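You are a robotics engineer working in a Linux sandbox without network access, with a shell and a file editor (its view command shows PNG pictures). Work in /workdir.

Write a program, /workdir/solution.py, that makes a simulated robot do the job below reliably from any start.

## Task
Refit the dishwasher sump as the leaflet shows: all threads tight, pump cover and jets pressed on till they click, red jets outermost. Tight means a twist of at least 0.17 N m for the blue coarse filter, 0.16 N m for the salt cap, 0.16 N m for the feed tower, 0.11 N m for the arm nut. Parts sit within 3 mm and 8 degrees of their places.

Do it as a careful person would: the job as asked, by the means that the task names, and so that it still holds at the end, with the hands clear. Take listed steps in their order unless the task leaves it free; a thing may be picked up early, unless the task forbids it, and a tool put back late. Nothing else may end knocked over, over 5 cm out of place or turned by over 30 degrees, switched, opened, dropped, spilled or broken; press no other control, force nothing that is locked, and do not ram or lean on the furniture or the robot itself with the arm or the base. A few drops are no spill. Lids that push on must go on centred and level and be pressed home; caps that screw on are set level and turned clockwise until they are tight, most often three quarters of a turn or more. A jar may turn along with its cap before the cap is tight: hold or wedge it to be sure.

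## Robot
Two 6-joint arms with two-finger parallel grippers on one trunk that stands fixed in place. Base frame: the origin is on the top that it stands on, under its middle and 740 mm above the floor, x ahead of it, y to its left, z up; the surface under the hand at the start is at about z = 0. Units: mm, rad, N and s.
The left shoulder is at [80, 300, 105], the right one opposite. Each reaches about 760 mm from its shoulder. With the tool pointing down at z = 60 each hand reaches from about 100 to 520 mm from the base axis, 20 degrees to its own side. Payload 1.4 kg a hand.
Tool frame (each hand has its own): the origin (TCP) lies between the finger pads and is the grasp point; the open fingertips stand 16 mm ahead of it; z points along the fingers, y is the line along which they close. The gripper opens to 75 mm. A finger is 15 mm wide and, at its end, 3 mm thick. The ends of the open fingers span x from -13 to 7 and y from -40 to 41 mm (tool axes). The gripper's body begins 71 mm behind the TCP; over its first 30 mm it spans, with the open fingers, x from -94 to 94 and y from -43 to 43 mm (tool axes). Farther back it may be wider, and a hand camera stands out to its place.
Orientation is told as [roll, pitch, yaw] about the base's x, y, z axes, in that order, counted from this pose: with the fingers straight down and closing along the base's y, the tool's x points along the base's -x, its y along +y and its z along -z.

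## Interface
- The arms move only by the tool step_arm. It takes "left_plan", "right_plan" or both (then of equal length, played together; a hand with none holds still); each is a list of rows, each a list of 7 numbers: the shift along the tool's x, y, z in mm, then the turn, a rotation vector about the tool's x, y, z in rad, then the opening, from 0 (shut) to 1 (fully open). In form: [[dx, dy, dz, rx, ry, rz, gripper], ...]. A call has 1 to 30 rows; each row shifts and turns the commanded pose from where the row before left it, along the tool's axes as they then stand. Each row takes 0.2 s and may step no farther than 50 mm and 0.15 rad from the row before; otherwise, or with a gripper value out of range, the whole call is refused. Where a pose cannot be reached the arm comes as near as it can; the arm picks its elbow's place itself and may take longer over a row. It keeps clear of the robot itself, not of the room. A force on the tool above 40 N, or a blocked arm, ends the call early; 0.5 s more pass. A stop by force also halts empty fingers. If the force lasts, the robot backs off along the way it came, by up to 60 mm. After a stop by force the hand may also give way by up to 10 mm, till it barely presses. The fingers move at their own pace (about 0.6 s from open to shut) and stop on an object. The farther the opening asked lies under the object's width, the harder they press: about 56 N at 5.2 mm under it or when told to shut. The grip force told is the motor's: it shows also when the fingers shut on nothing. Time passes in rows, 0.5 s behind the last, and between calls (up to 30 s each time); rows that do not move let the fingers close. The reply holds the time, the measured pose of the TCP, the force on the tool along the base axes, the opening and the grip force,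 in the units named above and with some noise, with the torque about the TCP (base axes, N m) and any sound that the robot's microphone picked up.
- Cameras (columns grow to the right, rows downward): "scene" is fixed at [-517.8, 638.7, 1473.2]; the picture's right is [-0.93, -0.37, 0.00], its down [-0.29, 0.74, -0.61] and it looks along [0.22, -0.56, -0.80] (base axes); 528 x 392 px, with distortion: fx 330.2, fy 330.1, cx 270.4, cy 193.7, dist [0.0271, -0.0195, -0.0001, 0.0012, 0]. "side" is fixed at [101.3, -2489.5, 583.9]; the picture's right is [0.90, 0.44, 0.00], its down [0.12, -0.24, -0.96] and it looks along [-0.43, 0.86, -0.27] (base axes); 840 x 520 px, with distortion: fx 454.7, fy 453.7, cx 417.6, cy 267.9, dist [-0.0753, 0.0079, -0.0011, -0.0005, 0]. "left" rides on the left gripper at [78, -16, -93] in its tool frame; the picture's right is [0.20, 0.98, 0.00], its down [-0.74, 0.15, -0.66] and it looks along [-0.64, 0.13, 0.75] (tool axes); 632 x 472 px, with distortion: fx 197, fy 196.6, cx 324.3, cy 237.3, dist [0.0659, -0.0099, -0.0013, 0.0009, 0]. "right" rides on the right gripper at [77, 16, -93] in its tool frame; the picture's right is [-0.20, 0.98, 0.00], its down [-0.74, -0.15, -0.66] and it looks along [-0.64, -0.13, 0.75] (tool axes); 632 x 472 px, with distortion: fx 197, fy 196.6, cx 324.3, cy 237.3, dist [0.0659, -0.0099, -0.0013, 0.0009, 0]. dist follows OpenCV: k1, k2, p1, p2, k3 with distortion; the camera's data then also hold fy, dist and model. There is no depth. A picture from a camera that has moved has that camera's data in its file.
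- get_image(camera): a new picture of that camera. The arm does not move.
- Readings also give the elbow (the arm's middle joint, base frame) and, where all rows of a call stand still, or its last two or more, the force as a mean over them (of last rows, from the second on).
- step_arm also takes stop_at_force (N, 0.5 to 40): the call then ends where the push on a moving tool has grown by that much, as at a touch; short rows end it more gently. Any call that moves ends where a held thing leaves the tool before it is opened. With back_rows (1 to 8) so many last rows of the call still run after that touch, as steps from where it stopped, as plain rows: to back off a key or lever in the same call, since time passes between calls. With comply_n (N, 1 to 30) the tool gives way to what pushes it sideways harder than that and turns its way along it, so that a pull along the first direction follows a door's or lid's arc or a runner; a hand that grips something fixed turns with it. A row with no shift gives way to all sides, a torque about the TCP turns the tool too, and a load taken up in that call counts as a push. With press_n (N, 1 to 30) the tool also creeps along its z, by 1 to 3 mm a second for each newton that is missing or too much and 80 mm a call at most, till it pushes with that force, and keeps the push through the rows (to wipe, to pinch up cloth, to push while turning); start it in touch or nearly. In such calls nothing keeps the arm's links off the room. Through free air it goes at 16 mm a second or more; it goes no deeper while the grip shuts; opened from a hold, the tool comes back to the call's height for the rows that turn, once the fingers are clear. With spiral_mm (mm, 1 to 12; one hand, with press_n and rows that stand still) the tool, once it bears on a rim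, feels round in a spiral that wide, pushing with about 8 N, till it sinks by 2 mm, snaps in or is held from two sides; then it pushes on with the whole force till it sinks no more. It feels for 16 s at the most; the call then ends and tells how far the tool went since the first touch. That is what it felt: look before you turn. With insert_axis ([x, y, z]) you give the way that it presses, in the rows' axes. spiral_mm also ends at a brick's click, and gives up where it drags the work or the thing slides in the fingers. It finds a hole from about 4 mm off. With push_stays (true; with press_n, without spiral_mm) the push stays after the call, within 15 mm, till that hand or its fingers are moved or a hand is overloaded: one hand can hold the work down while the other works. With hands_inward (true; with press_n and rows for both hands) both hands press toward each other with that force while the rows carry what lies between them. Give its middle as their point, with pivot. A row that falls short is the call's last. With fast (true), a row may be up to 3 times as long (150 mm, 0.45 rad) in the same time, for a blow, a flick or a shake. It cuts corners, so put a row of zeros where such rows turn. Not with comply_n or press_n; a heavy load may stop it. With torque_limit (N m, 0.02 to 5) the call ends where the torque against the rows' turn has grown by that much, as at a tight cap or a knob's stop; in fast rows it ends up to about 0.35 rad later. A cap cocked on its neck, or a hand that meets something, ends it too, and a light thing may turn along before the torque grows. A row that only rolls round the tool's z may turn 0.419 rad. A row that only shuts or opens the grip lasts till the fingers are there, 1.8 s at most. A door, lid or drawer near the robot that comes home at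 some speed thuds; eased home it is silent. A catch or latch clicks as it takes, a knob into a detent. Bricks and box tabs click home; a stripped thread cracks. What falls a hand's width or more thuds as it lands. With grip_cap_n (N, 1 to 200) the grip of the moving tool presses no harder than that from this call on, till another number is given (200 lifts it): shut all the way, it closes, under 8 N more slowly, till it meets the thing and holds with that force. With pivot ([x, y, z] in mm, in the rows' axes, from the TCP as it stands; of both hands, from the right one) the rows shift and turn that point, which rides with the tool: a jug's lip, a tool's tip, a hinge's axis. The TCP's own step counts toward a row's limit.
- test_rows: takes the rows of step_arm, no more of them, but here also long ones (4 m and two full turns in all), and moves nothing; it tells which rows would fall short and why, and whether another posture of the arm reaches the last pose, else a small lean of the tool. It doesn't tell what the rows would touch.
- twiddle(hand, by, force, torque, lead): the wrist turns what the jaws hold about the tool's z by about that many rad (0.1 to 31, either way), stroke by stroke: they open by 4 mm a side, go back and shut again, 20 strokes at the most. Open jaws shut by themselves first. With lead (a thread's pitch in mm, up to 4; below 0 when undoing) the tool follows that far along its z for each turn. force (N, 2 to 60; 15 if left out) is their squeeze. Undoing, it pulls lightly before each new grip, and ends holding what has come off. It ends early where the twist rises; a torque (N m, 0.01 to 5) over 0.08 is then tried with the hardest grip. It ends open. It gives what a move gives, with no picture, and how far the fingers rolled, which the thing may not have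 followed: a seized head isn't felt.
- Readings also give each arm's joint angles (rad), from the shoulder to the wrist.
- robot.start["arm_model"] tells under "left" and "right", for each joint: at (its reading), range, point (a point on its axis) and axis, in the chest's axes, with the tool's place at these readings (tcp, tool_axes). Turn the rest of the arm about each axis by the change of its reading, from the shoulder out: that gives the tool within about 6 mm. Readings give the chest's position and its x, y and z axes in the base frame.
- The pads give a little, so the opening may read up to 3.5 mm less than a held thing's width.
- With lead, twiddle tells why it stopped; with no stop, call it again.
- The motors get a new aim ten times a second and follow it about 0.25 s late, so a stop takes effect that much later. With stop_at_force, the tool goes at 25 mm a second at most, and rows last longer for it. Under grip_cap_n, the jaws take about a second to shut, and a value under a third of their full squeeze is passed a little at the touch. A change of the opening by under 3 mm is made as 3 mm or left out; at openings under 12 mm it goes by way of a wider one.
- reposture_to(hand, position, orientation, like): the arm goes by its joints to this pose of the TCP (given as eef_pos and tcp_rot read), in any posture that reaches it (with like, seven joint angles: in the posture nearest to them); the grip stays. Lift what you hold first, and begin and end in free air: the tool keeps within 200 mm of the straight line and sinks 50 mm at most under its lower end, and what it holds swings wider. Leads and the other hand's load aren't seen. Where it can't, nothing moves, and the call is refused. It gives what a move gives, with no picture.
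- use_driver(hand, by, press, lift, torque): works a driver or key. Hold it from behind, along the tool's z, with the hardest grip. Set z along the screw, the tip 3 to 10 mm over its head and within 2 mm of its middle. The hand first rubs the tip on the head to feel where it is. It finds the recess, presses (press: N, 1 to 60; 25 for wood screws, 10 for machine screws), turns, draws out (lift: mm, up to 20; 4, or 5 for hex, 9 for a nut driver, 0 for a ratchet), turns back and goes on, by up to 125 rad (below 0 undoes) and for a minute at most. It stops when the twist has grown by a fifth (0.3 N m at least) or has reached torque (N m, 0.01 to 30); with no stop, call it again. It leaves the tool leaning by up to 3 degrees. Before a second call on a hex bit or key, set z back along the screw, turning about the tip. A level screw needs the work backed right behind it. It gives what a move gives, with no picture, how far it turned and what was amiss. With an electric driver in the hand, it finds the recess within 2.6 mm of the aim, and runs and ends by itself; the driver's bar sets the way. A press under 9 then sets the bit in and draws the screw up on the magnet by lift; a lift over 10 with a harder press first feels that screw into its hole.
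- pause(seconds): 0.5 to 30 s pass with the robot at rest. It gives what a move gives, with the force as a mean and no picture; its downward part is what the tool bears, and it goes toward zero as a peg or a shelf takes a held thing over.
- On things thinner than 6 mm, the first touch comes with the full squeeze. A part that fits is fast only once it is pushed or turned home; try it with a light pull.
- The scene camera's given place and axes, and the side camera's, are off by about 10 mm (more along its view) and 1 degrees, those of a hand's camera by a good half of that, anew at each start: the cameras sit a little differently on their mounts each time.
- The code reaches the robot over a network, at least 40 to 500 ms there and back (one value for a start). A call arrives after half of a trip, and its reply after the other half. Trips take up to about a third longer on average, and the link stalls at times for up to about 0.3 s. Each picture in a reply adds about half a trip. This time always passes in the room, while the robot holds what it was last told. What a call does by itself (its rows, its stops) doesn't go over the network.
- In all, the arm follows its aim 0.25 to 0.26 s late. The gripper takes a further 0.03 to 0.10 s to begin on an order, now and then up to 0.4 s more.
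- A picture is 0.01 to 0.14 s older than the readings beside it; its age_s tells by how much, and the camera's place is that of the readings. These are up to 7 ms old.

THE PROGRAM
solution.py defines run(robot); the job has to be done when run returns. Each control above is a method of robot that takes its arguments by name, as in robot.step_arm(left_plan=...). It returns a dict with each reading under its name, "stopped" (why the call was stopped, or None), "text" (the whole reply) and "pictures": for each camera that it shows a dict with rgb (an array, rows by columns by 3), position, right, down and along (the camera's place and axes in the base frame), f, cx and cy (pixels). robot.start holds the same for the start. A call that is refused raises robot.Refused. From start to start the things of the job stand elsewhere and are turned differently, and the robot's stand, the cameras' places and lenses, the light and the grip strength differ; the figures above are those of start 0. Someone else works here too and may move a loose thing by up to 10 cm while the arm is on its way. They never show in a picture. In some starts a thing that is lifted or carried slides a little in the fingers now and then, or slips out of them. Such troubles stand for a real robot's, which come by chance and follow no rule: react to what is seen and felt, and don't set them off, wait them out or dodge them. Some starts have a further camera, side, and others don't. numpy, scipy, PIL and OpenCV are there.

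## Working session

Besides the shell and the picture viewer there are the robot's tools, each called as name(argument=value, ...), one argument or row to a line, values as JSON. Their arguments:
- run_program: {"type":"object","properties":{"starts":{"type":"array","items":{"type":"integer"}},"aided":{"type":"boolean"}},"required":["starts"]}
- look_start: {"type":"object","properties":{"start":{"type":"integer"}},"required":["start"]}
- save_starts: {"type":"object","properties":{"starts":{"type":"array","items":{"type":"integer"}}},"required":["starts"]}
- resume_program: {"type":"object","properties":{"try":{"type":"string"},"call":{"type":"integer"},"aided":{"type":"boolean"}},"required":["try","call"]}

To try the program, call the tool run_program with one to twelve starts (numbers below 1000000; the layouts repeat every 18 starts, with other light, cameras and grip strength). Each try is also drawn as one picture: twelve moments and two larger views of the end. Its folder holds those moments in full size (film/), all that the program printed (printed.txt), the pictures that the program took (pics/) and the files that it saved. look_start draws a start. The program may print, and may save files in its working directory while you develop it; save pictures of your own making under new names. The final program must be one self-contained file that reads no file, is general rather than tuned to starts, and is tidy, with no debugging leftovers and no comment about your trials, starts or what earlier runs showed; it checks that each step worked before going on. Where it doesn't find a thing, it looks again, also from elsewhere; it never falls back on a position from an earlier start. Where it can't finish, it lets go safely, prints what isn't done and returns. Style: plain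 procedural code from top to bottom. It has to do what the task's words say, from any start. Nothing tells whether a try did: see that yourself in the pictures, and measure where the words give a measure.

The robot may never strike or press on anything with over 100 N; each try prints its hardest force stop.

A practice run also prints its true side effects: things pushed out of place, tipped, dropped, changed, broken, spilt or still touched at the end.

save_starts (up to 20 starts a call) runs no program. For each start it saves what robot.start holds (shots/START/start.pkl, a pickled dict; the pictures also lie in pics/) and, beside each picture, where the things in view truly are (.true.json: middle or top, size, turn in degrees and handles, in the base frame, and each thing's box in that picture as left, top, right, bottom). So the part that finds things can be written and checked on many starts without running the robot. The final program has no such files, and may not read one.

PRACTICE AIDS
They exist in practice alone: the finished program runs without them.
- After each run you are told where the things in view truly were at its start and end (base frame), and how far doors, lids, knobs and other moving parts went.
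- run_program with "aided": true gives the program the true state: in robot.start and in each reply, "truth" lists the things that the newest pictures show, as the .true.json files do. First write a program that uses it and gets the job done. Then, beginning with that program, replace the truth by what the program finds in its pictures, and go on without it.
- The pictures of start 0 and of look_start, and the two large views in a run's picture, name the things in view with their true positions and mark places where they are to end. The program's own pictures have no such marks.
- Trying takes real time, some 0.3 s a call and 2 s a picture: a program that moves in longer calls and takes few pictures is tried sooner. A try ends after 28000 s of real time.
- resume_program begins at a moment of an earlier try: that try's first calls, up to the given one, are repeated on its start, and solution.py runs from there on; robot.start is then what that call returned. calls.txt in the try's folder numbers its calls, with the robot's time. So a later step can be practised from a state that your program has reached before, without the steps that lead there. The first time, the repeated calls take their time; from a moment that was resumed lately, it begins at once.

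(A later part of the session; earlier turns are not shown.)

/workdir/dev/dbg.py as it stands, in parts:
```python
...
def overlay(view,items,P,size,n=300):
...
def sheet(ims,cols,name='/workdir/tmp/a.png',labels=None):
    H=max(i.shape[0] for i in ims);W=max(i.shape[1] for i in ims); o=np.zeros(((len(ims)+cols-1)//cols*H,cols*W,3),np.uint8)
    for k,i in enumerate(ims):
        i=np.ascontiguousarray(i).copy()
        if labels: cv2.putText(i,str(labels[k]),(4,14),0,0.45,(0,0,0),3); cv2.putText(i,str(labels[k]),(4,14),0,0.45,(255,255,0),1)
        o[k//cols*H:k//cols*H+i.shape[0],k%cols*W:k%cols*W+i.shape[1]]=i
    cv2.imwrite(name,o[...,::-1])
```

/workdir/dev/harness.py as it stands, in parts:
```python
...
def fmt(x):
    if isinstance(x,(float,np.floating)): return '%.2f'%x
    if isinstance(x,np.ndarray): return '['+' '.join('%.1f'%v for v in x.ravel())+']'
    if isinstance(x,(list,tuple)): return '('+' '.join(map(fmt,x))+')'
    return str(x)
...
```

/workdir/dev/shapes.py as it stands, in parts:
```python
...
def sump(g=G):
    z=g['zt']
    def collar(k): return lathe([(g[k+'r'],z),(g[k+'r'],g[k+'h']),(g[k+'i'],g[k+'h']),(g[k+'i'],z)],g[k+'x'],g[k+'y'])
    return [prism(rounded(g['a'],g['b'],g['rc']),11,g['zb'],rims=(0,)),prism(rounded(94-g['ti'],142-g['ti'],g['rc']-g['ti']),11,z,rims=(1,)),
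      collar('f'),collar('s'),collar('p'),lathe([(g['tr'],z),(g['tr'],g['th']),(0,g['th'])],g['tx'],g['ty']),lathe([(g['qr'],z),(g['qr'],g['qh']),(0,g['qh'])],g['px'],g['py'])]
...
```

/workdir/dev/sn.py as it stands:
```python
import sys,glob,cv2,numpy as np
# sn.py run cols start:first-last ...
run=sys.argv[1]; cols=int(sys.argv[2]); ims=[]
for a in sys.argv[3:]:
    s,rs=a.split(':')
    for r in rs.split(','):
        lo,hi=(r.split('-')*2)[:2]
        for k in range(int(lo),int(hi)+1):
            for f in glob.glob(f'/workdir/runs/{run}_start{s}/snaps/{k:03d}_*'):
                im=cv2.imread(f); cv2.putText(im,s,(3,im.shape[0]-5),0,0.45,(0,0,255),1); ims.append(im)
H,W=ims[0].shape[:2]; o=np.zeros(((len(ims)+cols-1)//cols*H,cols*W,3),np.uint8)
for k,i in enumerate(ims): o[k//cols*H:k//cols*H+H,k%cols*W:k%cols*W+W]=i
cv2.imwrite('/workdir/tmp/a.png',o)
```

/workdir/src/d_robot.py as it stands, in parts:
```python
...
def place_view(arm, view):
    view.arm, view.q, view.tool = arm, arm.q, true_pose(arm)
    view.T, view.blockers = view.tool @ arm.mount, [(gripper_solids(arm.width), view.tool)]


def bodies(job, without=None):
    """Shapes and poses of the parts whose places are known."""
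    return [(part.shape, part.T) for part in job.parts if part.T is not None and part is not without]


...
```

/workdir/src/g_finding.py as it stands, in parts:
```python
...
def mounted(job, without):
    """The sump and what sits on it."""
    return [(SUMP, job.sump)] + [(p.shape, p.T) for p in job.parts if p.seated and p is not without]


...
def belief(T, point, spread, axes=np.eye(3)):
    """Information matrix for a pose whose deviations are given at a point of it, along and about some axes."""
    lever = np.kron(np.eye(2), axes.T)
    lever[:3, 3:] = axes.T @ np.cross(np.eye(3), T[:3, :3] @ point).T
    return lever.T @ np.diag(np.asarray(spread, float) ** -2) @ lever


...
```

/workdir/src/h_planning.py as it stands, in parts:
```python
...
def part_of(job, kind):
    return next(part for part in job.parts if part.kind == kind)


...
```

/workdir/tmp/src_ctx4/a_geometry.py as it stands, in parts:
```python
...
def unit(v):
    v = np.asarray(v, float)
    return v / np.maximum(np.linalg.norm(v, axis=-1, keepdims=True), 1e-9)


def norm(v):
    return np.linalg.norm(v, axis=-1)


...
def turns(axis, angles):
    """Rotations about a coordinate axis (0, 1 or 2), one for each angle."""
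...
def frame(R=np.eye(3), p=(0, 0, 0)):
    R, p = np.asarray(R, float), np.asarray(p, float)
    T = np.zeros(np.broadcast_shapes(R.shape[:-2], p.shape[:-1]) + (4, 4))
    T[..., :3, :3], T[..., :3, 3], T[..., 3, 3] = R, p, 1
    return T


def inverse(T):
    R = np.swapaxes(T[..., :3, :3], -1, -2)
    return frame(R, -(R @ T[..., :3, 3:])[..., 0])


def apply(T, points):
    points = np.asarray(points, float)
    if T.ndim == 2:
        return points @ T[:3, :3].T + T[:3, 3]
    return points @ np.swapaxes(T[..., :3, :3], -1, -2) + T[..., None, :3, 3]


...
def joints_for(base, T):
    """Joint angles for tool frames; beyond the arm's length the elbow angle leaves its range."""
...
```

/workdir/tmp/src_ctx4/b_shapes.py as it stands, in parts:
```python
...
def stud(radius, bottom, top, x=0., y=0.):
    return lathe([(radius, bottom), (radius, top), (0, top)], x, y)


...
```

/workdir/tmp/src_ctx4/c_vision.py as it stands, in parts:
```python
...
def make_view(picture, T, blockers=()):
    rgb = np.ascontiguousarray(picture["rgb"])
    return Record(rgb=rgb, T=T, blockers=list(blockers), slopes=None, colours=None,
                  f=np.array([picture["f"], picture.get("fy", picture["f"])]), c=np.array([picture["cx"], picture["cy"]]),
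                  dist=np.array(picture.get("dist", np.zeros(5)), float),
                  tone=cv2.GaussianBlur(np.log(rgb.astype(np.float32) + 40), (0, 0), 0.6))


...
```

View /workdir/runs/016_start25/film.png

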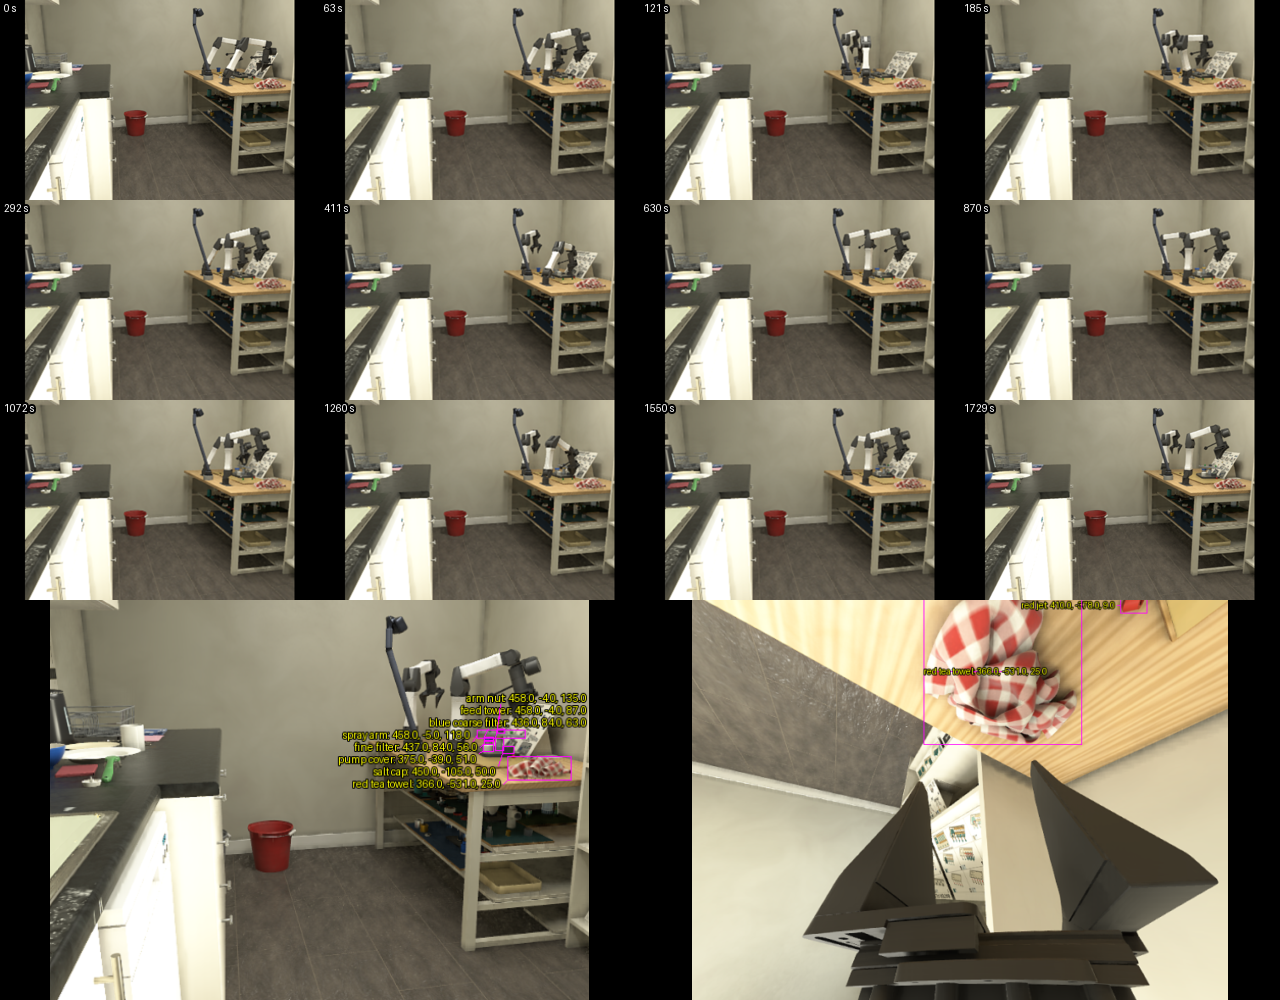

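```bash
cd /workdir; cut -c1-200 runs/016_start25/log.txt | grep -v "^    sump 0 [0-9]* 0.[5-9]" | sed -n 150,330p
```

```text
    sump 0 104 0.48 [0.6 -0.2 -0.8]
  load [-0.0 -0.1 0.4 -0.1 3.2 -0.2] 0.68 49 y -0.13
      #47 p39 load 0.68: mine-true [1.8 -1.8 -0.9] true [244.0, 79.0, 58.0] tilt 90 yaw 33.0 [48.0, 67.0]
  load [-0.4 0.1 -1.0 -0.3 -2.5 -0.3] 0.68 50 y -0.05
      #48 p40 load 0.68: mine-true [-0.7 0.2 -2.1] true [423.0, 129.0, 151.0] tilt 7 yaw -169.0 [141.0, 161.0]
  support [0.3 0.5 0.2 -0.3 -0.1 0.1] 0.48 120 18
      #49 p40 support 0.48: mine-true [-0.6 1.2 -0.6] true [423.0, 59.0, 119.0] tilt 0 yaw -93.0 [106.0, 131.0]
  hover [0.1 0.6 11.3] 0.40 rim 8.80 bearing 4.00
    lower 4.31 [-0.4 -0.7 3.5] F [0.9 -0.5 1.2]
    lower 0.00 [0.6 -0.1 1.0] F [0.5 -0.5 1.1]
    press 9 [0.1 0.6 -5.4] F [1.3 -0.3 8.6] 0
    press 14 [-1.3 0.8 -6.7] F [-0.1 -0.4 9.4] 0
    press 19 [-1.6 0.8 -8.4] F [1.0 -0.4 13.3] 0
    press 24 [-2.4 2.5 -10.4] F [-0.5 -1.4 16.9] 0
    press 30 [-3.6 3.0 -14.3] F [0.1 -0.9 23.5] 0
  ! 856 t 1407.7 heard: snap
  support [0.1 0.2 0.5 -0.4 0.0 0.5] 0.57 157 2
      #50 p41 support 0.57: mine-true [-0.8 0.9 -0.2] true [423.0, 59.0, 119.0] tilt 0 yaw -92.0 [106.0, 131.0]
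  on seat snug [-0.0 -0.5 0.2] 0.73 free [-0.0 -0.6 -0.2] 0.35 0.76 56 miss 0.47
      #51 p41 seat 0.73: mine-true [-0.2 0.6 -0.0] true [425.0, 127.0, 131.0] tilt 0 yaw -168.0 [122.0, 140.0]
  again [0.2 -0.6 -0.3] 0.58 54 0.90
      #52 p42 again 0.58: mine-true [-0.0 -0.1 -0.3] true [425.0, 127.0, 131.0] tilt 0 yaw -168.0 [122.0, 140.0]
  grip left miss [-0.0 0.4 -0.7] width 15.00 15.80 F [1.9 0.0 0.9]
    press 9 [-2.9 -0.2 -4.5] F [-0.1 2.2 5.5] 0
    press 14 [-3.9 0.4 -6.2] F [0.5 1.2 8.2] 0
    press 19 [-5.9 1.0 -7.7] F [-0.7 2.0 12.1] 0
    press 24 [-6.8 1.1 -8.9] F [0.9 0.4 16.0] 0
    press 30 [-8.7 1.9 -11.7] F [0.8 0.3 21.5] 0
    pull [-1.3 0.1 4.9] F [-1.6 -0.7 -4.4]
    pull [-0.7 0.1 1.0] F [-1.6 -0.5 -3.4]
SETBACK green jet it has caught on its seat
  again [0.7 -0.9 -0.0] 0.57 63 0.92
      #53 p43 again 0.57: mine-true [1.1 -0.6 0.1] true [417.0, 128.0, 131.0] tilt 0 yaw -168.0 [122.0, 140.0]
  grip left miss [-0.6 0.6 -2.3] width 15.00 15.80 F [0.9 -0.2 1.8]
    press 9 [-9.6 -0.0 -4.5] F [-0.6 1.5 5.2] 0
    press 14 [-10.2 1.4 -6.2] F [-0.7 0.9 9.1] 0
    press 19 [-11.6 1.0 -7.4] F [0.7 0.4 13.0] 0
    press 24 [-12.5 1.3 -8.4] F [0.5 0.1 17.8] 0
    press 30 [-14.3 2.6 -11.0] F [0.4 0.0 22.0] 0
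    pull [0.3 0.3 3.3] F [-2.4 0.7 -1.3]
    pull [0.3 0.5 2.2] F [-3.2 0.8 -3.7]
SETBACK green jet it has caught on its seat
  again [0.1 -2.2 0.0] 0.56 59 0.90
      #54 p44 again 0.56: mine-true [0.8 0.3 -0.7] true [414.0, 127.0, 131.0] tilt 0 yaw -168.0 [122.0, 140.0]
  grip left miss [0.2 -0.2 1.2] width 14.70 15.80 F [-2.0 1.5 0.3]
    press 9 [-11.9 -0.8 -4.2] F [0.3 1.0 4.0] 0
    press 14 [-12.9 0.8 -5.6] F [-0.1 -0.5 8.4] 0
    press 19 [-14.6 -0.0 -7.1] F [-0.1 0.0 12.5] 0
    press 24 [-15.2 0.8 -8.3] F [1.7 -1.0 18.8] 0
    press 30 [-17.6 1.4 -12.0] F [0.2 -0.3 21.9] 0
    pull [-0.6 -0.1 5.2] F [-2.7 -0.2 -3.0]
    pull [0.1 0.1 0.8] F [-1.5 0.7 -4.6]
SETBACK green jet it has caught on its seat
  again [-0.8 -1.5 -0.5] 0.63 64 0.89
      #55 p45 again 0.63: mine-true [-0.0 -1.0 -0.1] true [410.0, 127.0, 131.0] tilt 0 yaw -169.0 [122.0, 140.0]
  grip left miss [-0.2 -0.7 1.1] width 14.70 15.80 F [-1.4 1.1 -0.2]
    press 9 [-16.7 -0.1 -3.4] F [-0.9 0.6 4.7] 0
    press 14 [-17.7 -1.0 -5.0] F [0.4 0.0 9.0] 0
    press 19 [-19.5 0.1 -6.1] F [1.2 0.5 12.6] 0
    press 24 [-20.7 -0.3 -7.5] F [-1.5 -0.3 17.7] 0
    press 30 [-22.1 1.2 -10.6] F [1.4 -0.7 22.6] 0
    pull [0.3 -0.0 4.0] F [-2.7 0.8 -4.1]
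    sump 0 101 0.17 [0.6 -0.2 -0.8]
  load [-0.0 -0.2 1.7 -0.4 1.5 0.2] 0.53 53 y -0.21
      #56 p46 load 0.53: mine-true [-9.1 10.3 -0.3] true [396.0, 131.0, 145.0] tilt 5 yaw -169.0 [135.0, 155.0]
    sump 0 99 0.30 [0.6 -0.2 -0.8]
  load [-0.4 0.1 0.9 -0.2 0.4 0.1] 0.57 53 y -0.11
      #57 p47 load 0.57: mine-true [-1.7 12.8 -0.2] true [407.0, 142.0, 136.0] tilt 4 yaw -169.0 [127.0, 146.0]
  support [2.4 1.6 -0.2 0.9 0.3 10.5] 0.32 244 18
      #58 p47 support 0.32: mine-true [2.6 1.4 -0.9] true [419.0, 76.0, 119.0] tilt 4 yaw -79.0 [97.0, 142.0]
  hover [3.5 4.0 7.7] 1.14 rim 8.80 bearing 4.00
    lower 0.71 [3.6 4.6 5.6] F [3.2 3.1 -3.3]
    wiggle 1 [2.4 4.5 4.7] F [3.4 1.7 -1.2]
    lower 0.00 [3.3 4.5 5.2] F [1.9 3.0 -3.4]
    wiggle 2.50 [2.5 4.6 4.7] F [2.6 3.8 -1.6]
    lower 0.00 [3.5 4.3 5.4] F [2.6 3.3 -1.7]
    wiggle 4.50 [2.5 4.5 5.3] F [3.6 1.6 -1.4]
    lower 0.00 [3.6 4.5 5.5] F [2.1 4.4 -2.6]
    wiggle 2.50 [2.8 4.4 5.2] F [1.8 2.9 -1.9]
    lower 0.00 [3.4 4.3 5.7] F [1.5 3.0 -3.9]
    press 9 [2.4 4.8 3.5] F [-0.6 2.7 -1.4] 0
    press 14 [0.8 5.2 1.0] F [-2.8 3.0 -0.2] 0
    press 19 [-3.5 6.2 -4.4] F [-0.2 3.6 4.2] 0
    press 24 [-5.4 6.3 -6.4] F [-0.9 3.5 7.2] 0
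    press 30 [-8.2 7.2 -8.4] F [-1.0 3.7 12.9] 0
    sump 0 11 0.00 [0.6 -0.2 -0.8]
  support [4.6 1.0 0.7 0.8 0.2 9.3] 0.29 253 18
      #59 p48 support 0.29: mine-true [4.7 1.0 -0.1] true [429.0, 69.0, 119.0] tilt 0 yaw -83.0 [106.0, 131.0]
  on seat snug [0.0 -0.7 3.4] 0.22 free [-4.0 7.3 -1.3] 1.27 0.74 65 miss 7.09
      #60 p48 seat 0.74: mine-true [11.6 8.7 -1.6] true [420.0, 136.0, 131.0] tilt 0 yaw -174.0 [122.0, 140.0]
    sump 0 0 0.00 [0.6 -0.2 -0.8]
    sump 0 23 0.10 [0.6 -0.2 -0.8]
  support [0.7 1.6 0.0 -0.5 -0.1 62.5] 0.29 157 18
      #61 p50 support 0.29: mine-true [0.8 2.1 -0.7] true [429.0, 69.0, 119.0] tilt 0 yaw -83.0 [106.0, 131.0]
  on seat snug [0.4 0.4 0.4] 0.21 free [-4.4 9.0 -0.3] 1.53 0.69 131 miss 10.04
      #62 p50 seat 0.69: mine-true [11.3 10.4 -0.6] true [420.0, 136.0, 131.0] tilt 0 yaw -174.0 [122.0, 140.0]
SETBACK green jet it does not sit on its seat
    sump 0 9 0.04 [0.6 -0.2 -0.8]
    sump 0 23 0.20 [0.6 -0.2 -0.8]
  support [1.9 2.3 0.1 -0.3 -0.3 88.9] 0.26 176 18
      #63 p52 support 0.26: mine-true [2.0 2.7 -0.7] true [429.0, 69.0, 119.0] tilt 0 yaw -83.0 [106.0, 131.0]
  on seat snug [0.5 -0.2 1.3] 0.22 free [-3.6 7.6 -2.1] 3.71 0.60 127 miss 8.45
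      #64 p52 seat 0.60: mine-true [12.6 9.0 -2.4] true [420.0, 136.0, 131.0] tilt 0 yaw -174.0 [122.0, 140.0]
  plan left 3.06 lean 25.00 15.80 joints (-0.45 0.28 1.44 1.02 -0.05 -0.15) False
    sump 0 51 0.19 [0.6 -0.2 -0.8]
  again [-0.2 0.4 -0.0] 0.56 52 0.94
      #65 p53 again 0.56: mine-true [12.4 9.4 -2.5] true [420.0, 136.0, 131.0] tilt 0 yaw -174.0 [122.0, 140.0]
    sump 0 57 0.20 [0.6 -0.2 -0.8]
  again [1.4 1.0 0.7] 0.50 55 0.83
      #66 p54 again 0.50: mine-true [13.9 10.4 -1.8] true [420.0, 136.0, 131.0] tilt 0 yaw -174.0 [122.0, 140.0]
  grip left miss [1.6 0.3 0.9] width 14.40 15.80 F [-0.8 -0.8 -0.3]
    pull [-0.7 0.5 2.2] F [-1.4 0.7 -4.0]
SETBACK green jet it has caught on its seat
    sump 0 59 0.18 [0.6 -0.2 -0.8]
  again [-0.8 0.5 -0.8] 0.56 54 0.91
      #67 p55 again 0.56: mine-true [11.4 10.1 -0.5] true [420.0, 137.0, 131.0] tilt 0 yaw -174.0 [122.0, 140.0]
  grip left miss [-0.1 0.5 -0.1] width 14.70 15.80 F [2.2 -1.9 -0.1]
    press 9 [-7.9 10.7 -5.4] F [-2.3 0.1 4.8] 0
    press 14 [-9.1 10.7 -6.6] F [-0.2 0.3 8.0] 0
    press 19 [-10.4 10.8 -7.9] F [-1.5 0.8 11.9] 0
    press 24 [-11.0 11.4 -9.0] F [0.3 0.2 17.6] 0
    press 30 [-13.6 11.3 -11.7] F [2.5 -1.3 24.3] 0
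    pull [-0.6 -0.0 4.3] F [-4.1 1.8 -3.8]
    pull [0.0 0.2 1.8] F [-2.6 0.5 -4.6]
SETBACK green jet it has caught on its seat
    sump 0 74 0.25 [0.6 -0.2 -0.8]
  again [1.8 -0.4 0.4] 0.58 59 0.89
      #68 p56 again 0.58: mine-true [11.9 10.0 -0.3] true [415.0, 136.0, 131.0] tilt 0 yaw -176.0 [122.0, 140.0]
  grip left miss [-0.5 0.0 -0.5] width 14.70 15.80 F [1.4 -1.3 1.7]
    press 9 [-11.9 8.3 -4.9] F [0.2 0.1 6.0] 0
    press 14 [-12.8 9.5 -6.6] F [-1.8 -0.2 8.0] 0
    press 19 [-13.8 9.1 -7.6] F [1.0 -0.6 13.4] 0
    press 24 [-14.8 10.0 -8.8] F [-0.5 0.0 15.5] 0
    press 30 [-17.3 10.3 -12.1] F [0.0 0.9 22.0] 0
    pull [-1.1 -0.5 3.5] F [-2.5 0.4 -3.3]
    sump 0 105 0.44 [0.6 -0.2 -0.8]
  load [-0.6 -0.4 0.3 0.2 1.4 -0.1] 0.56 51 y -0.40
      #69 p57 load 0.56: mine-true [-0.7 21.3 0.1] true [398.0, 140.0, 145.0] tilt 6 yaw -179.0 [135.0, 155.0]
    sump 0 100 0.19 [0.6 -0.2 -0.8]
  load [-0.2 0.1 0.5 -0.0 0.3 -0.0] 0.56 50 y -0.33
      #70 p58 load 0.56: mine-true [11.8 20.9 -0.2] true [408.0, 145.0, 138.0] tilt 4 yaw -178.0 [128.0, 148.0]
  support [0.6 -1.3 1.1 0.3 0.1 27.4] 0.25 295 18
      #71 p58 support 0.25: mine-true [0.6 -0.3 -0.7] true [426.0, 81.0, 120.0] tilt 4 yaw -74.0 [96.0, 144.0]
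  hover [0.2 7.2 8.3] 1.58 rim 8.80 bearing 4.00
    lower 1.29 [-0.3 7.3 5.1] F [0.7 5.1 -2.8]
    wiggle 1 [-1.1 7.9 4.6] F [0.9 4.7 -1.4]
    lower 0.00 [-0.7 7.5 5.1] F [1.0 4.5 -1.6]
    wiggle 2.50 [-2.6 7.2 4.9] F [1.5 4.3 -1.2]
    lower 0.00 [-2.2 7.1 5.1] F [1.7 4.6 -2.4]
    wiggle 4.50 [-5.3 6.5 4.5] F [-0.4 5.4 -1.9]
    lower 0.00 [-4.5 6.4 4.8] F [0.2 3.5 -2.8]
    wiggle 2.50 [-5.4 6.2 4.9] F [1.0 5.4 -0.8]
    lower 0.00 [-5.1 6.0 4.9] F [1.2 5.1 -2.5]
    press 9 [-8.4 5.7 2.9] F [-1.6 4.8 -1.3] 0
    press 14 [-10.2 5.4 0.6] F [-2.1 5.1 2.4] 0
    press 19 [-13.8 5.5 -4.0] F [-2.4 4.9 3.5] 0
    press 24 [-16.2 5.5 -6.7] F [-1.2 4.6 9.4] 0
    press 30 [-17.3 5.2 -8.1] F [-0.2 3.8 14.6] 0
    sump 0 12 0.05 [0.6 -0.2 -0.8]
  support [3.1 2.1 -0.2 -0.2 0.1 20.3] 0.23 203 18
      #72 p59 support 0.23: mine-true [4.2 2.3 -0.9] true [436.0, 73.0, 119.0] tilt 0 yaw -63.0 [106.0, 131.0]
  on seat snug [-0.0 -0.0 4.0] 0.23 free [-19.9 5.7 0.3] 1.14 0.70 65 miss 16.77
      #73 p59 seat 0.70: mine-true [25.0 14.9 -0.0] true [405.0, 134.0, 131.0] tilt 0 yaw -178.0 [122.0, 140.0]
    sump 0 0 0.00 [0.6 -0.2 -0.8]
    sump 0 21 0.06 [0.6 -0.2 -0.8]
  support [-1.9 1.4 -1.4 0.1 -0.0 49.3] 0.25 147 18
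      #74 p61 support 0.25: mine-true [-0.9 2.2 -2.2] true [436.0, 73.0, 119.0] tilt 0 yaw -63.0 [106.0, 131.0]
  on seat snug [0.8 0.0 3.4] 0.15 free [-18.7 6.5 -0.3] 2.19 0.58 131 miss 19.82
      #75 p61 seat 0.58: mine-true [25.9 15.7 -0.6] true [405.0, 134.0, 131.0] tilt 0 yaw -178.0 [122.0, 140.0]
SETBACK green jet it does not sit on its seat
    sump 0 13 0.08 [0.6 -0.2 -0.8]
    sump 0 12 0.17 [0.6 -0.2 -0.8]
  support [-0.4 1.9 -1.2 0.4 0.1 52.9] 0.24 200 18
      #76 p63 support 0.24: mine-true [0.8 2.4 -2.0] true [436.0, 73.0, 119.0] tilt 0 yaw -63.0 [106.0, 131.0]
  on seat snug [0.1 0.5 1.2] 0.23 free [-20.2 5.4 0.8] 0.83 0.67 127 miss 20.88
      #77 p63 seat 0.67: mine-true [24.7 14.8 0.5] true [405.0, 134.0, 131.0] tilt 0 yaw -178.0 [122.0, 140.0]
  plan right 2.97 lean 40.00 15.80 joints (0.86 0.60 1.06 0.73 -0.21 -0.19) False
    sump 0 33 0.22 [0.6 -0.2 -0.8]
  again [1.7 -0.6 -0.2] 0.66 68 0.87
      #78 p64 again 0.66: mine-true [26.3 14.0 0.2] true [405.0, 134.0, 131.0] tilt 0 yaw -178.0 [122.0, 140.0]
    sump 0 65 0.22 [0.6 -0.2 -0.8]
```

```bash
cd /workdir; python dev/sn.py 016 6 25:18-21,27-34; ls runs/016_start25/pics | wc -l; ls runs/016_start25/pics | head -40
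```

```text
148
1011_left.json
1011_left.png
1014_left.json
1014_left.png
1016_left.json
1016_left.png
1018_left.json
1018_left.png
1020_left.json
1020_left.png
1022_left.json
1022_left.png
1024_left.json
1024_left.png
1035_left.json
1035_left.png
1053_left.json
1053_left.png
1064_left.json
1064_left.png
1067_left.json
1067_left.png
1091_left.json
1091_left.png
1094_left.json
1094_left.png
1096_left.json
1096_left.png
1098_left.json
1098_left.png
1100_left.json
1100_left.png
1104_right.json
1104_right.png
1106_right.json
1106_right.png
1110_right.json
1110_right.png
1113_right.json
1113_right.png
```

View /workdir/tmp/a.png

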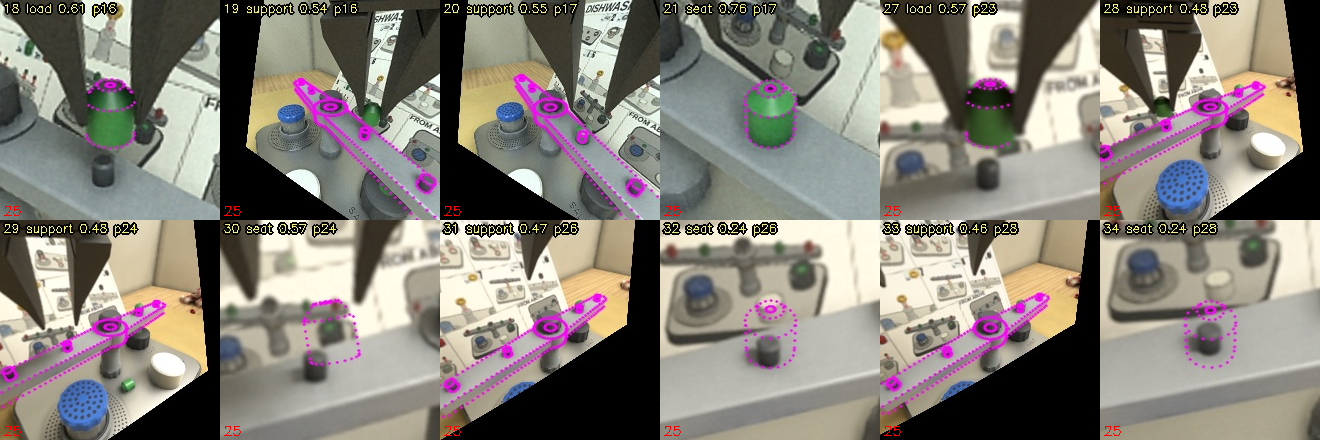

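```bash
cd /workdir; ls runs/016_start25/pics/*.png | sed 's/.*\///' | sort -n | tr '\n' ' '; sed -n '850,862p' runs/016_start25/calls.txt; grep -n "85[0-9]" runs/016_start25/calls.txt | head -14; cat dev/sn.py
```

```text
773_left.png 775_left.png 782_left.png 785_right.png 787_right.png 789_right.png 791_right.png 794_right.png 796_right.png 798_right.png 806_right.png 808_right.png 811_right.png 813_right.png 816_right.png 818_right.png 830_right.png 832_right.png 834_right.png 837_left.png 839_left.png 843_left.png 845_left.png 859_left.png 861_left.png 864_left.png 866_left.png 868_left.png 871_right.png 873_right.png 875_right.png 877_right.png 882_right.png 884_right.png 891_right.png 893_right.png 896_left.png 898_left.png 902_left.png 905_left.png 917_left.png 919_left.png 936_left.png 953_left.png 971_left.png 984_left.png 987_left.png 1011_left.png 1014_left.png 1016_left.png 1018_left.png 1020_left.png 1022_left.png 1024_left.png 1035_left.png 1053_left.png 1064_left.png 1067_left.png 1091_left.png 1094_left.png 1096_left.png 1098_left.png 1100_left.png 1104_right.png 1106_right.png 1110_right.png 1113_right.png 1137_right.png 1140_left.png 1142_left.png 1144_left.png 1146_left.png 1149_right.png 1151_right.png 850 1402.2 s step_arm
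851 1403.2 s step_arm
852 1403.9 s step_arm
853 1404.7 s step_arm
854 1405.5 s step_arm
855 1406.2 s step_arm
856 1407.7 s step_arm
857 1408.7 s step_arm
858 1409.9 s step_arm
859 1410.0 s get_image
860 1416.1 s step_arm
861 1416.1 s get_image
862 1417.6 s step_arm
530:530 851.1 s step_arm
531:531 852.3 s step_arm
532:532 853.5 s step_arm
533:533 854.6 s step_arm
534:534 855.6 s step_arm
535:535 856.4 s step_arm
536:536 857.6 s step_arm
537:537 858.8 s step_arm
538:538 858.8 s get_image
850:850 1402.2 s step_arm
851:851 1403.2 s step_arm
852:852 1403.9 s step_arm
853:853 1404.7 s step_arm
854:854 1405.5 s step_arm
import sys,glob,cv2,numpy as np
# sn.py run cols start:first-last ...
run=sys.argv[1]; cols=int(sys.argv[2]); ims=[]
for a in sys.argv[3:]:
    s,rs=a.split(':')
    for r in rs.split(','):
        lo,hi=(r.split('-')*2)[:2]
        for k in range(int(lo),int(hi)+1):
            for f in glob.glob(f'/workdir/runs/{run}_start{s}/snaps/{k:03d}_*'):
                im=cv2.imread(f); cv2.putText(im,s,(3,im.shape[0]-5),0,0.45,(0,0,255),1); ims.append(im)
H,W=ims[0].shape[:2]; o=np.zeros(((len(ims)+cols-1)//cols*H,cols*W,3),np.uint8)
for k,i in enumerate(ims): o[k//cols*H:k//cols*H+H,k%cols*W:k%cols*W+W]=i
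cv2.imwrite('/workdir/tmp/a.png',o)
```

```bash
cd /workdir; python - <<'E'
import cv2,numpy as np
ims=[]
for n in ['818_right','845_left','905_left']:
    im=cv2.imread(f'runs/016_start25/pics/{n}.png'); ims.append(im)
top=np.hstack([cv2.resize(i,(474,354)) for i in ims])
import json
crops=[]
for n,i in zip(['818_right','845_left','905_left'],ims):
    c=(345,215) if 'left' in n else (300,215)
    crops.append(cv2.resize(i[c[1]-45:c[1]+45,c[0]-60:c[0]+60],(474,354),interpolation=cv2.INTER_CUBIC))
cv2.imwrite('tmp/a.png',np.vstack([top,np.hstack(crops)]))
E
```

```text
(no output)
```

View /workdir/tmp/a.png

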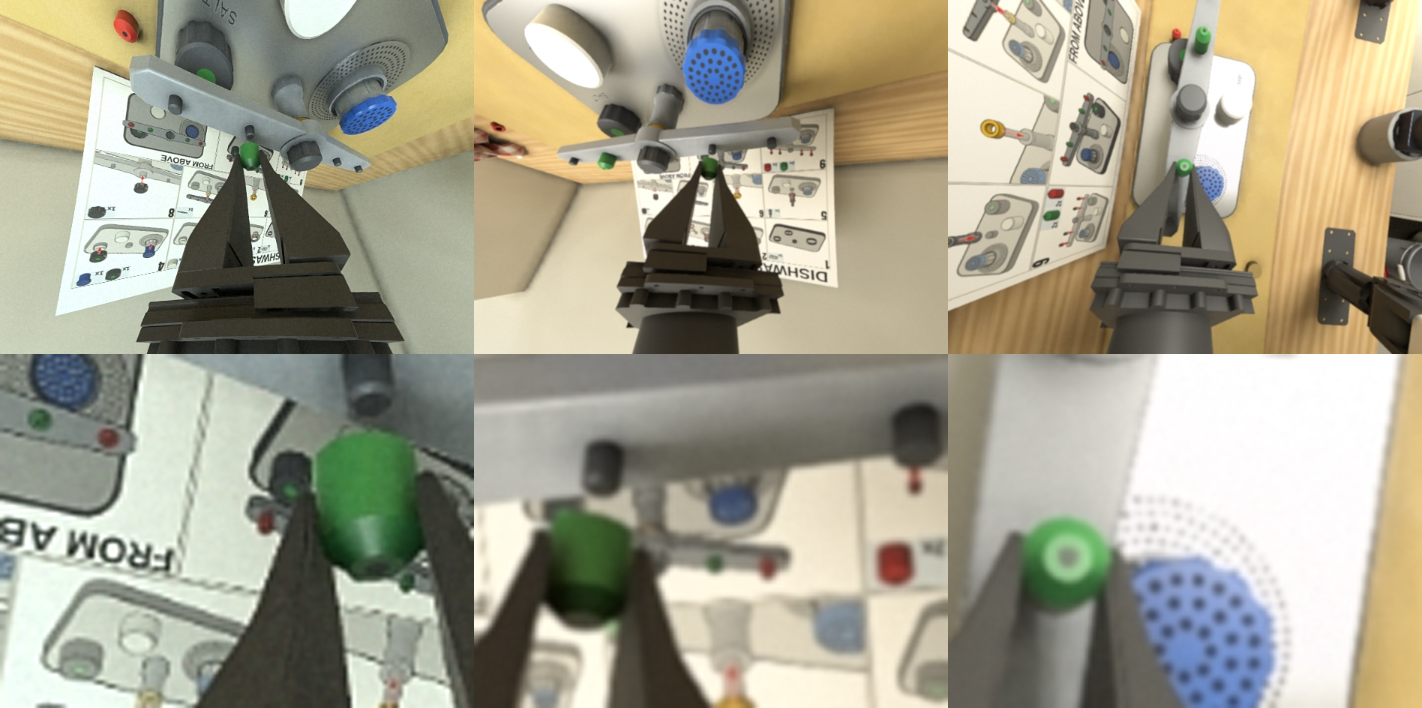

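```bash
cd /workdir; cat runs/016_start25/pics/818_right.json | head -c 900; echo; ls runs/016_start25/*.pkl; cat > dev/n1.py <<'E'
from harness import *
import json
job=pickle.load(open('/workdir/runs/016_start25/job774.pkl','rb')); job.robot=None
def load(n,job,run='016_start25'):
    hand=n.split('_')[1]; d=json.load(open(f'/workdir/runs/{run}/pics/{n}.json'))
    d['rgb']=cv2.imread(f'/workdir/runs/{run}/pics/{n}.png')[...,::-1]
    return d,job.arms[hand]
d0={h:json.load(open(f'/workdir/runs/015_start25/pics/000_{h}.json')) for h in ('left','right')} if os.path.exists('/workdir/runs/015_start25/pics/000_left.json') else None
print(d0)
E
cd dev; python n1.py; ls ../runs/015_start25/pics | head -5
```

```text
{"position": [324.8, -71.2, 213.3], "right": [-0.5339, 0.8366, 0.1228], "down": [0.3562, 0.0908, 0.93], "along": [0.7669, 0.5403, -0.3464], "f": 197.0, "cx": 324.3, "cy": 237.3, "fy": 196.6, "dist": [0.0659, -0.0099, -0.0013, 0.0009, 0], "model": "radial", "age_s": 0.034}
runs/016_start25/job718.pkl
runs/016_start25/job774.pkl
{'left': {'position': [321.0, 279.5, 215.6], 'right': [-0.2046, 0.9788, -0.0075], 'down': [0.7402, 0.1597, 0.6531], 'along': [0.6406, 0.1281, -0.7572], 'f': 197.0, 'cx': 324.3, 'cy': 237.3, 'fy': 196.6, 'dist': [0.0659, -0.0099, -0.0013, 0.0009, 0], 'model': 'radial', 'age_s': 0.041}, 'right': {'position': [321.9, -281.3, 217.9], 'right': [0.2032, 0.9791, 0.0037], 'down': [0.747, -0.1574, 0.6459], 'along': [0.633, -0.1285, -0.7634], 'f': 197.0, 'cx': 324.3, 'cy': 237.3, 'fy': 196.6, 'dist': [0.0659, -0.0099, -0.0013, 0.0009, 0], 'model': 'radial', 'age_s': 0.022}}
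000_left.json
000_left.png
000_right.json
000_right.png
000_scene.json
```

```bash
cd /workdir; cat > dev/n1.py <<'E'
from harness import *
import json
job=pickle.load(open('/workdir/runs/016_start25/job774.pkl','rb')); job.robot=None
NOM={'left':frame(Rotation.from_matrix(np.array([[.2,.98,0],[-.74,.15,-.66],[-.64,.13,.75]]).T).as_matrix(),(78,-16,-93)),
     'right':frame(Rotation.from_matrix(np.array([[-.2,.98,0],[-.74,-.15,-.66],[-.64,-.13,.75]]).T).as_matrix(),(77,16,-93))}
def load(n,job,run='016_start25',width=15):
    hand=n.split('_')[1]; d=json.load(open(f'/workdir/runs/{run}/pics/{n}.json'))
    d['rgb']=cv2.imread(f'/workdir/runs/{run}/pics/{n}.png')[...,::-1]; arm=job.arms[hand]
    C=frame(Rotation.from_matrix(np.array([d[k] for k in ('right','down','along')]).T).as_matrix(),d['position'])
    arm.q=joints_for(arm.base,C@inverse(NOM[hand])); arm.width=width
    v=make_view(d,np.eye(4)); place_view(arm,v); return v,arm
if __name__=='__main__':
  sa=part_of(job,'spray arm'); ims=[]
  for n,w in [('773_left',75),('775_left',20),('782_left',20),('818_right',15),('830_right',27),('845_left',15),('859_left',27),('861_left',75),('864_left',75),('866_left',75),('868_left',75),('905_left',15),('917_left',27)]:
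    v,arm=load(n,job,width=w)
    f=fit([v],SUMP,job.sump,[5,5,5,.02,.02,.02],bodies(job),16,(8,4))
    v.T=job.sump@inverse(f.T)@v.T; v.blockers=[(v.blockers[0][0],job.sump@inverse(f.T)@v.tool)]
    others=mounted(job,sa)
    best=max((fit([v],sa.shape,sa.T@frame(turns(2,a)),[4,4,4,.02,.02,.1],others,reaches=(12,6,3),seed=s) for a in (0,.25) for s in range(3)),key=lambda f:f.score)
    out=[]
    for x in NIPPLES:
        T=best.T@frame(p=(x,0,0)); s=unit(T[:3,3]-v.T[:3,3]); u=unit(np.cross(s,UP)); w_=np.cross(u,s); A=np.array([u,w_,s]).T
        g=fit([v],[stud(3.8,15.7,24.5)],T,belief(T,20*UP,[3,3,.1,.001,.001,.001],A),others,reaches=(4,3))
        if g.count and g.score>.5: out.append('%d: %s %.2f/%d d%d'%(x,fmt(((g.T-T)[:3,3]@A)[:2]),g.score,g.count,norm(T[:3,3]-v.T[:3,3]))); ims.append(overlay(v,[(sa.shape,best.T)],apply(T,20*UP),40,200))
    print(n,'sump %.2f/%d'%(f.score,f.count),'arm %.2f/%d'%(best.score,best.count),fmt(best.T[:3,3]-apply(job.sump,(*TOWER_SEAT,106))),*out,sep=' | ')
  sheet(ims[:28],7)
E
cd dev; python n1.py
```

```text
773_left | sump 0.61/77 | arm 0.46/265 | [0.0 1.2 -2.9] | -125: [-0.0 0.4] 0.58/28 d183 | 68: [0.3 0.3] 0.63/29 d210 | 125: [-0.1 0.9] 0.56/26 d248
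775_left | sump 0.61/91 | arm 0.49/258 | [0.2 1.0 -1.8] | -125: [-0.2 -0.0] 0.53/24 d343 | 68: [-0.3 0.2] 0.61/29 d198 | 125: [-0.0 0.1] 0.65/28 d175
782_left | sump 0.65/95 | arm 0.50/234 | [-1.4 1.4 0.6] | 68: [-0.2 0.3] 0.64/29 d202 | 125: [-0.0 0.2] 0.65/28 d177
818_right | sump 0.47/81 | arm 0.54/295 | [3.7 -0.1 0.6] | -125: [-0.1 0.2] 0.76/28 d130 | -68: [0.2 0.3] 0.72/14 d145 | 68: [0.1 0.3] 0.73/27 d239 | 125: [0.2 0.5] 0.71/26 d288
830_right | sump 0.52/58 | arm 0.55/280 | [3.1 -0.4 0.1] | -125: [-0.0 0.3] 0.72/28 d140 | 68: [0.2 0.1] 0.76/27 d247 | 125: [0.1 0.2] 0.79/26 d296
845_left | sump 0.68/82 | arm 0.48/263 | [-1.0 0.5 -0.4] | -125: [-0.9 0.9] 0.51/27 d288 | 68: [-0.1 0.2] 0.64/28 d167 | 125: [0.1 0.3] 0.66/28 d161
859_left | sump 0.69/78 | arm 0.48/254 | [-0.4 0.1 -0.9] | 68: [-0.1 0.2] 0.63/28 d179 | 125: [0.0 0.2] 0.63/28 d172
861_left | sump 0.74/9 | arm 0.48/257 | [-2.5 -0.5 -0.3] | -125: [-0.3 0.4] 0.53/27 d287 | 68: [-0.3 0.0] 0.62/26 d177 | 125: [0.0 0.1] 0.64/27 d175
864_left | sump 0.72/23 | arm 0.51/232 | [0.1 -0.1 0.2] | 68: [-0.3 -0.1] 0.65/26 d179 | 125: [-0.1 0.2] 0.54/26 d158
866_left | sump 0.71/9 | arm 0.48/252 | [-2.1 -0.5 -0.6] | -125: [-0.4 0.2] 0.54/27 d289 | 68: [-0.3 0.1] 0.65/27 d184 | 125: [-0.0 0.4] 0.64/27 d183
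868_left | sump 0.54/70 | arm 0.51/211 | [-0.4 -8.0 -2.7] | 68: [-0.2 -0.1] 0.66/26 d183 | 125: [-0.0 0.1] 0.58/17 d166
905_left | sump 0.83/76 | arm 0.48/139 | [-0.9 0.8 0.9]
917_left | sump 0.78/78 | arm 0.54/182 | [-0.5 -0.1 -0.1] | -125: [-0.1 0.5] 0.64/24 d287 | 68: [-0.1 1.6] 0.61/24 d196 | 125: [0.2 -0.0] 0.64/24 d200
```

View /workdir/tmp/a.png

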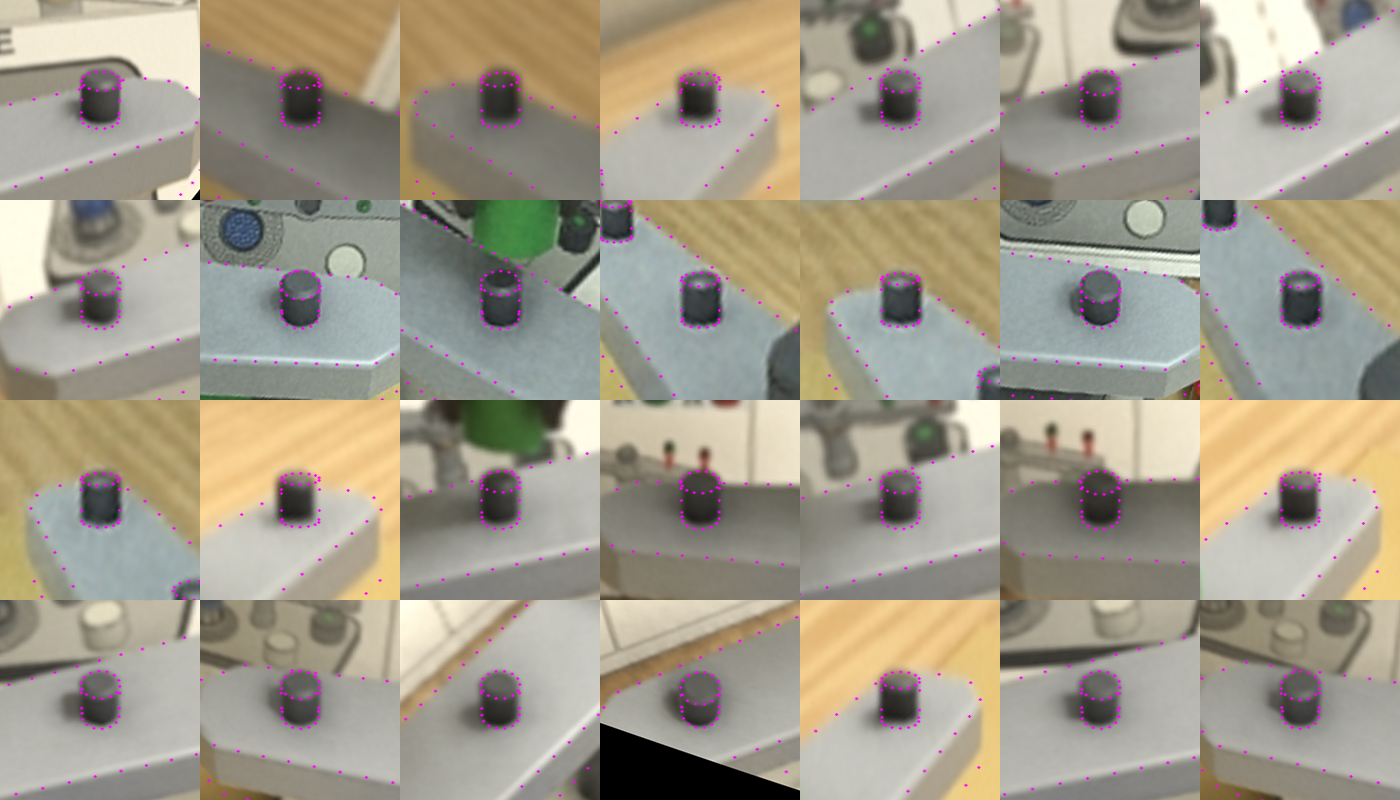

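```bash
cd /workdir; python - <<'E'
import glob,re,numpy as np
rows=[]
for f in glob.glob('runs/015_*/log.txt'):
    if '34' in f: continue
    part=''
    for l in open(f):
        if l.startswith('PART'): part=l.split(' call')[0][5:]
        m=re.match(r'\s+sump (\d+) (\d+) ([\d.]+)',l)
        if m and m[1]=='0': rows.append((int(m[2]),float(m[3]),part))
a=np.array([r[:2] for r in rows])
for lo,hi in [(0,30),(30,60),(60,80),(80,120),(120,150),(150,200),(200,250),(250,350),(350,2000)]:
    s=a[(a[:,0]>=lo)&(a[:,0]<hi),1]; print(lo,hi,len(s),np.percentile(s,[1,5,25,50]).round(2),(s<.45).mean().round(3))
for p in dict.fromkeys(r[2] for r in rows):
    s=np.array([r[0] for r in rows if r[2]==p]); print(p,len(s),np.percentile(s,[5,25,50,75]))
E
grep -h "support" runs/015_*/log.txt | awk '{print $(NF-1),$NF}' | sort -n | tr '\n' ';' | cut -c1-1500
```

```text
0 30 644 [0. 0. 0. 0.] 0.811
30 60 247 [0.43 0.48 0.57 0.62] 0.02
60 80 178 [0.46 0.49 0.57 0.62] 0.011
80 120 271 [0.46 0.49 0.56 0.61] 0.007
120 150 151 [0.5  0.52 0.6  0.65] 0.0
150 200 107 [0.42 0.52 0.6  0.64] 0.019
200 250 84 [0.52 0.52 0.6  0.64] 0.0
250 350 130 [0.52 0.55 0.61 0.65] 0.0
350 2000 81 [0.54 0.59 0.63 0.65] 0.0
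flat sieve 136 [  0.    27.   130.   324.75]
salt strainer 121 [  0.  22. 198. 311.]
impeller 122 [  0.    29.25 186.5  295.75]
fine filter 343 [  0.    0.   58.  206.5]
pump cover 124 [  0.     0.    92.5  215.75]
salt cap 124 [  0.    0.   73.5 128. ]
coarse filter 188 [  0.   0.  67. 132.]
feed tower 180 [ 0.    0.   46.   89.25]
bearing ring 69 [ 0. 42. 57. 74.]
spray arm 68 [ 5.95 54.75 70.   84.5 ]
arm nut 418 [ 0. 25. 55. 83.]
0.00 0;0.00 0;0.00 0;0.00 0;0.00 0;0.00 0;0.00 0;0.00 0;0.14 27;0.19 17;0.20 78;0.21 18;0.24 29;0.26 19;0.26 36;0.28 76;0.29 62;0.31 26;0.32 33;0.33 18;0.33 42;0.34 38;0.34 96;0.35 107;0.35 146;0.35 19;0.36 104;0.37 101;0.37 127;0.38 112;0.39 122;0.40 119;0.40 22;0.40 80;0.41 106;0.41 47;0.42 108;0.42 119;0.42 61;0.43 76;0.43 79;0.44 117;0.44 147;0.44 57;0.44 84;0.45 104;0.45 114;0.45 135;0.45 87;0.45 93;0.46 108;0.46 131;0.46 136;0.46 43;0.46 49;0.46 71;0.46 81;0.47 102;0.47 106;0.47 106;0.47 108;0.47 111;0.47 114;0.47 130;0.47 81;0.47 98;0.48 106;0.48 111;0.48 12;0.48 131;0.49 121;0.49 133;0.50 103;0.50 109;0.50 139;0.50 47;0.50 53;0.50 79;0.50 94;0.51 107;0.51 128;0.51 49;0.51 97;0.52 151;0.53 21;0.53 38;0.53 48;0.54 107;0.54 121;0.54 28;0.54 33;0.54 55;0.54 59;0.54 9;0.55 55;0.55 79;0.56 21;0.56 28;0.56 32;0.56 69;0.57 49;0.57 95;0.58 21;0.58 33;0.58 40;0.59 31;0.60 28;0.61 24;0.63 30;0.65 32;0.69 16;0.69 29;0.70 16;
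```

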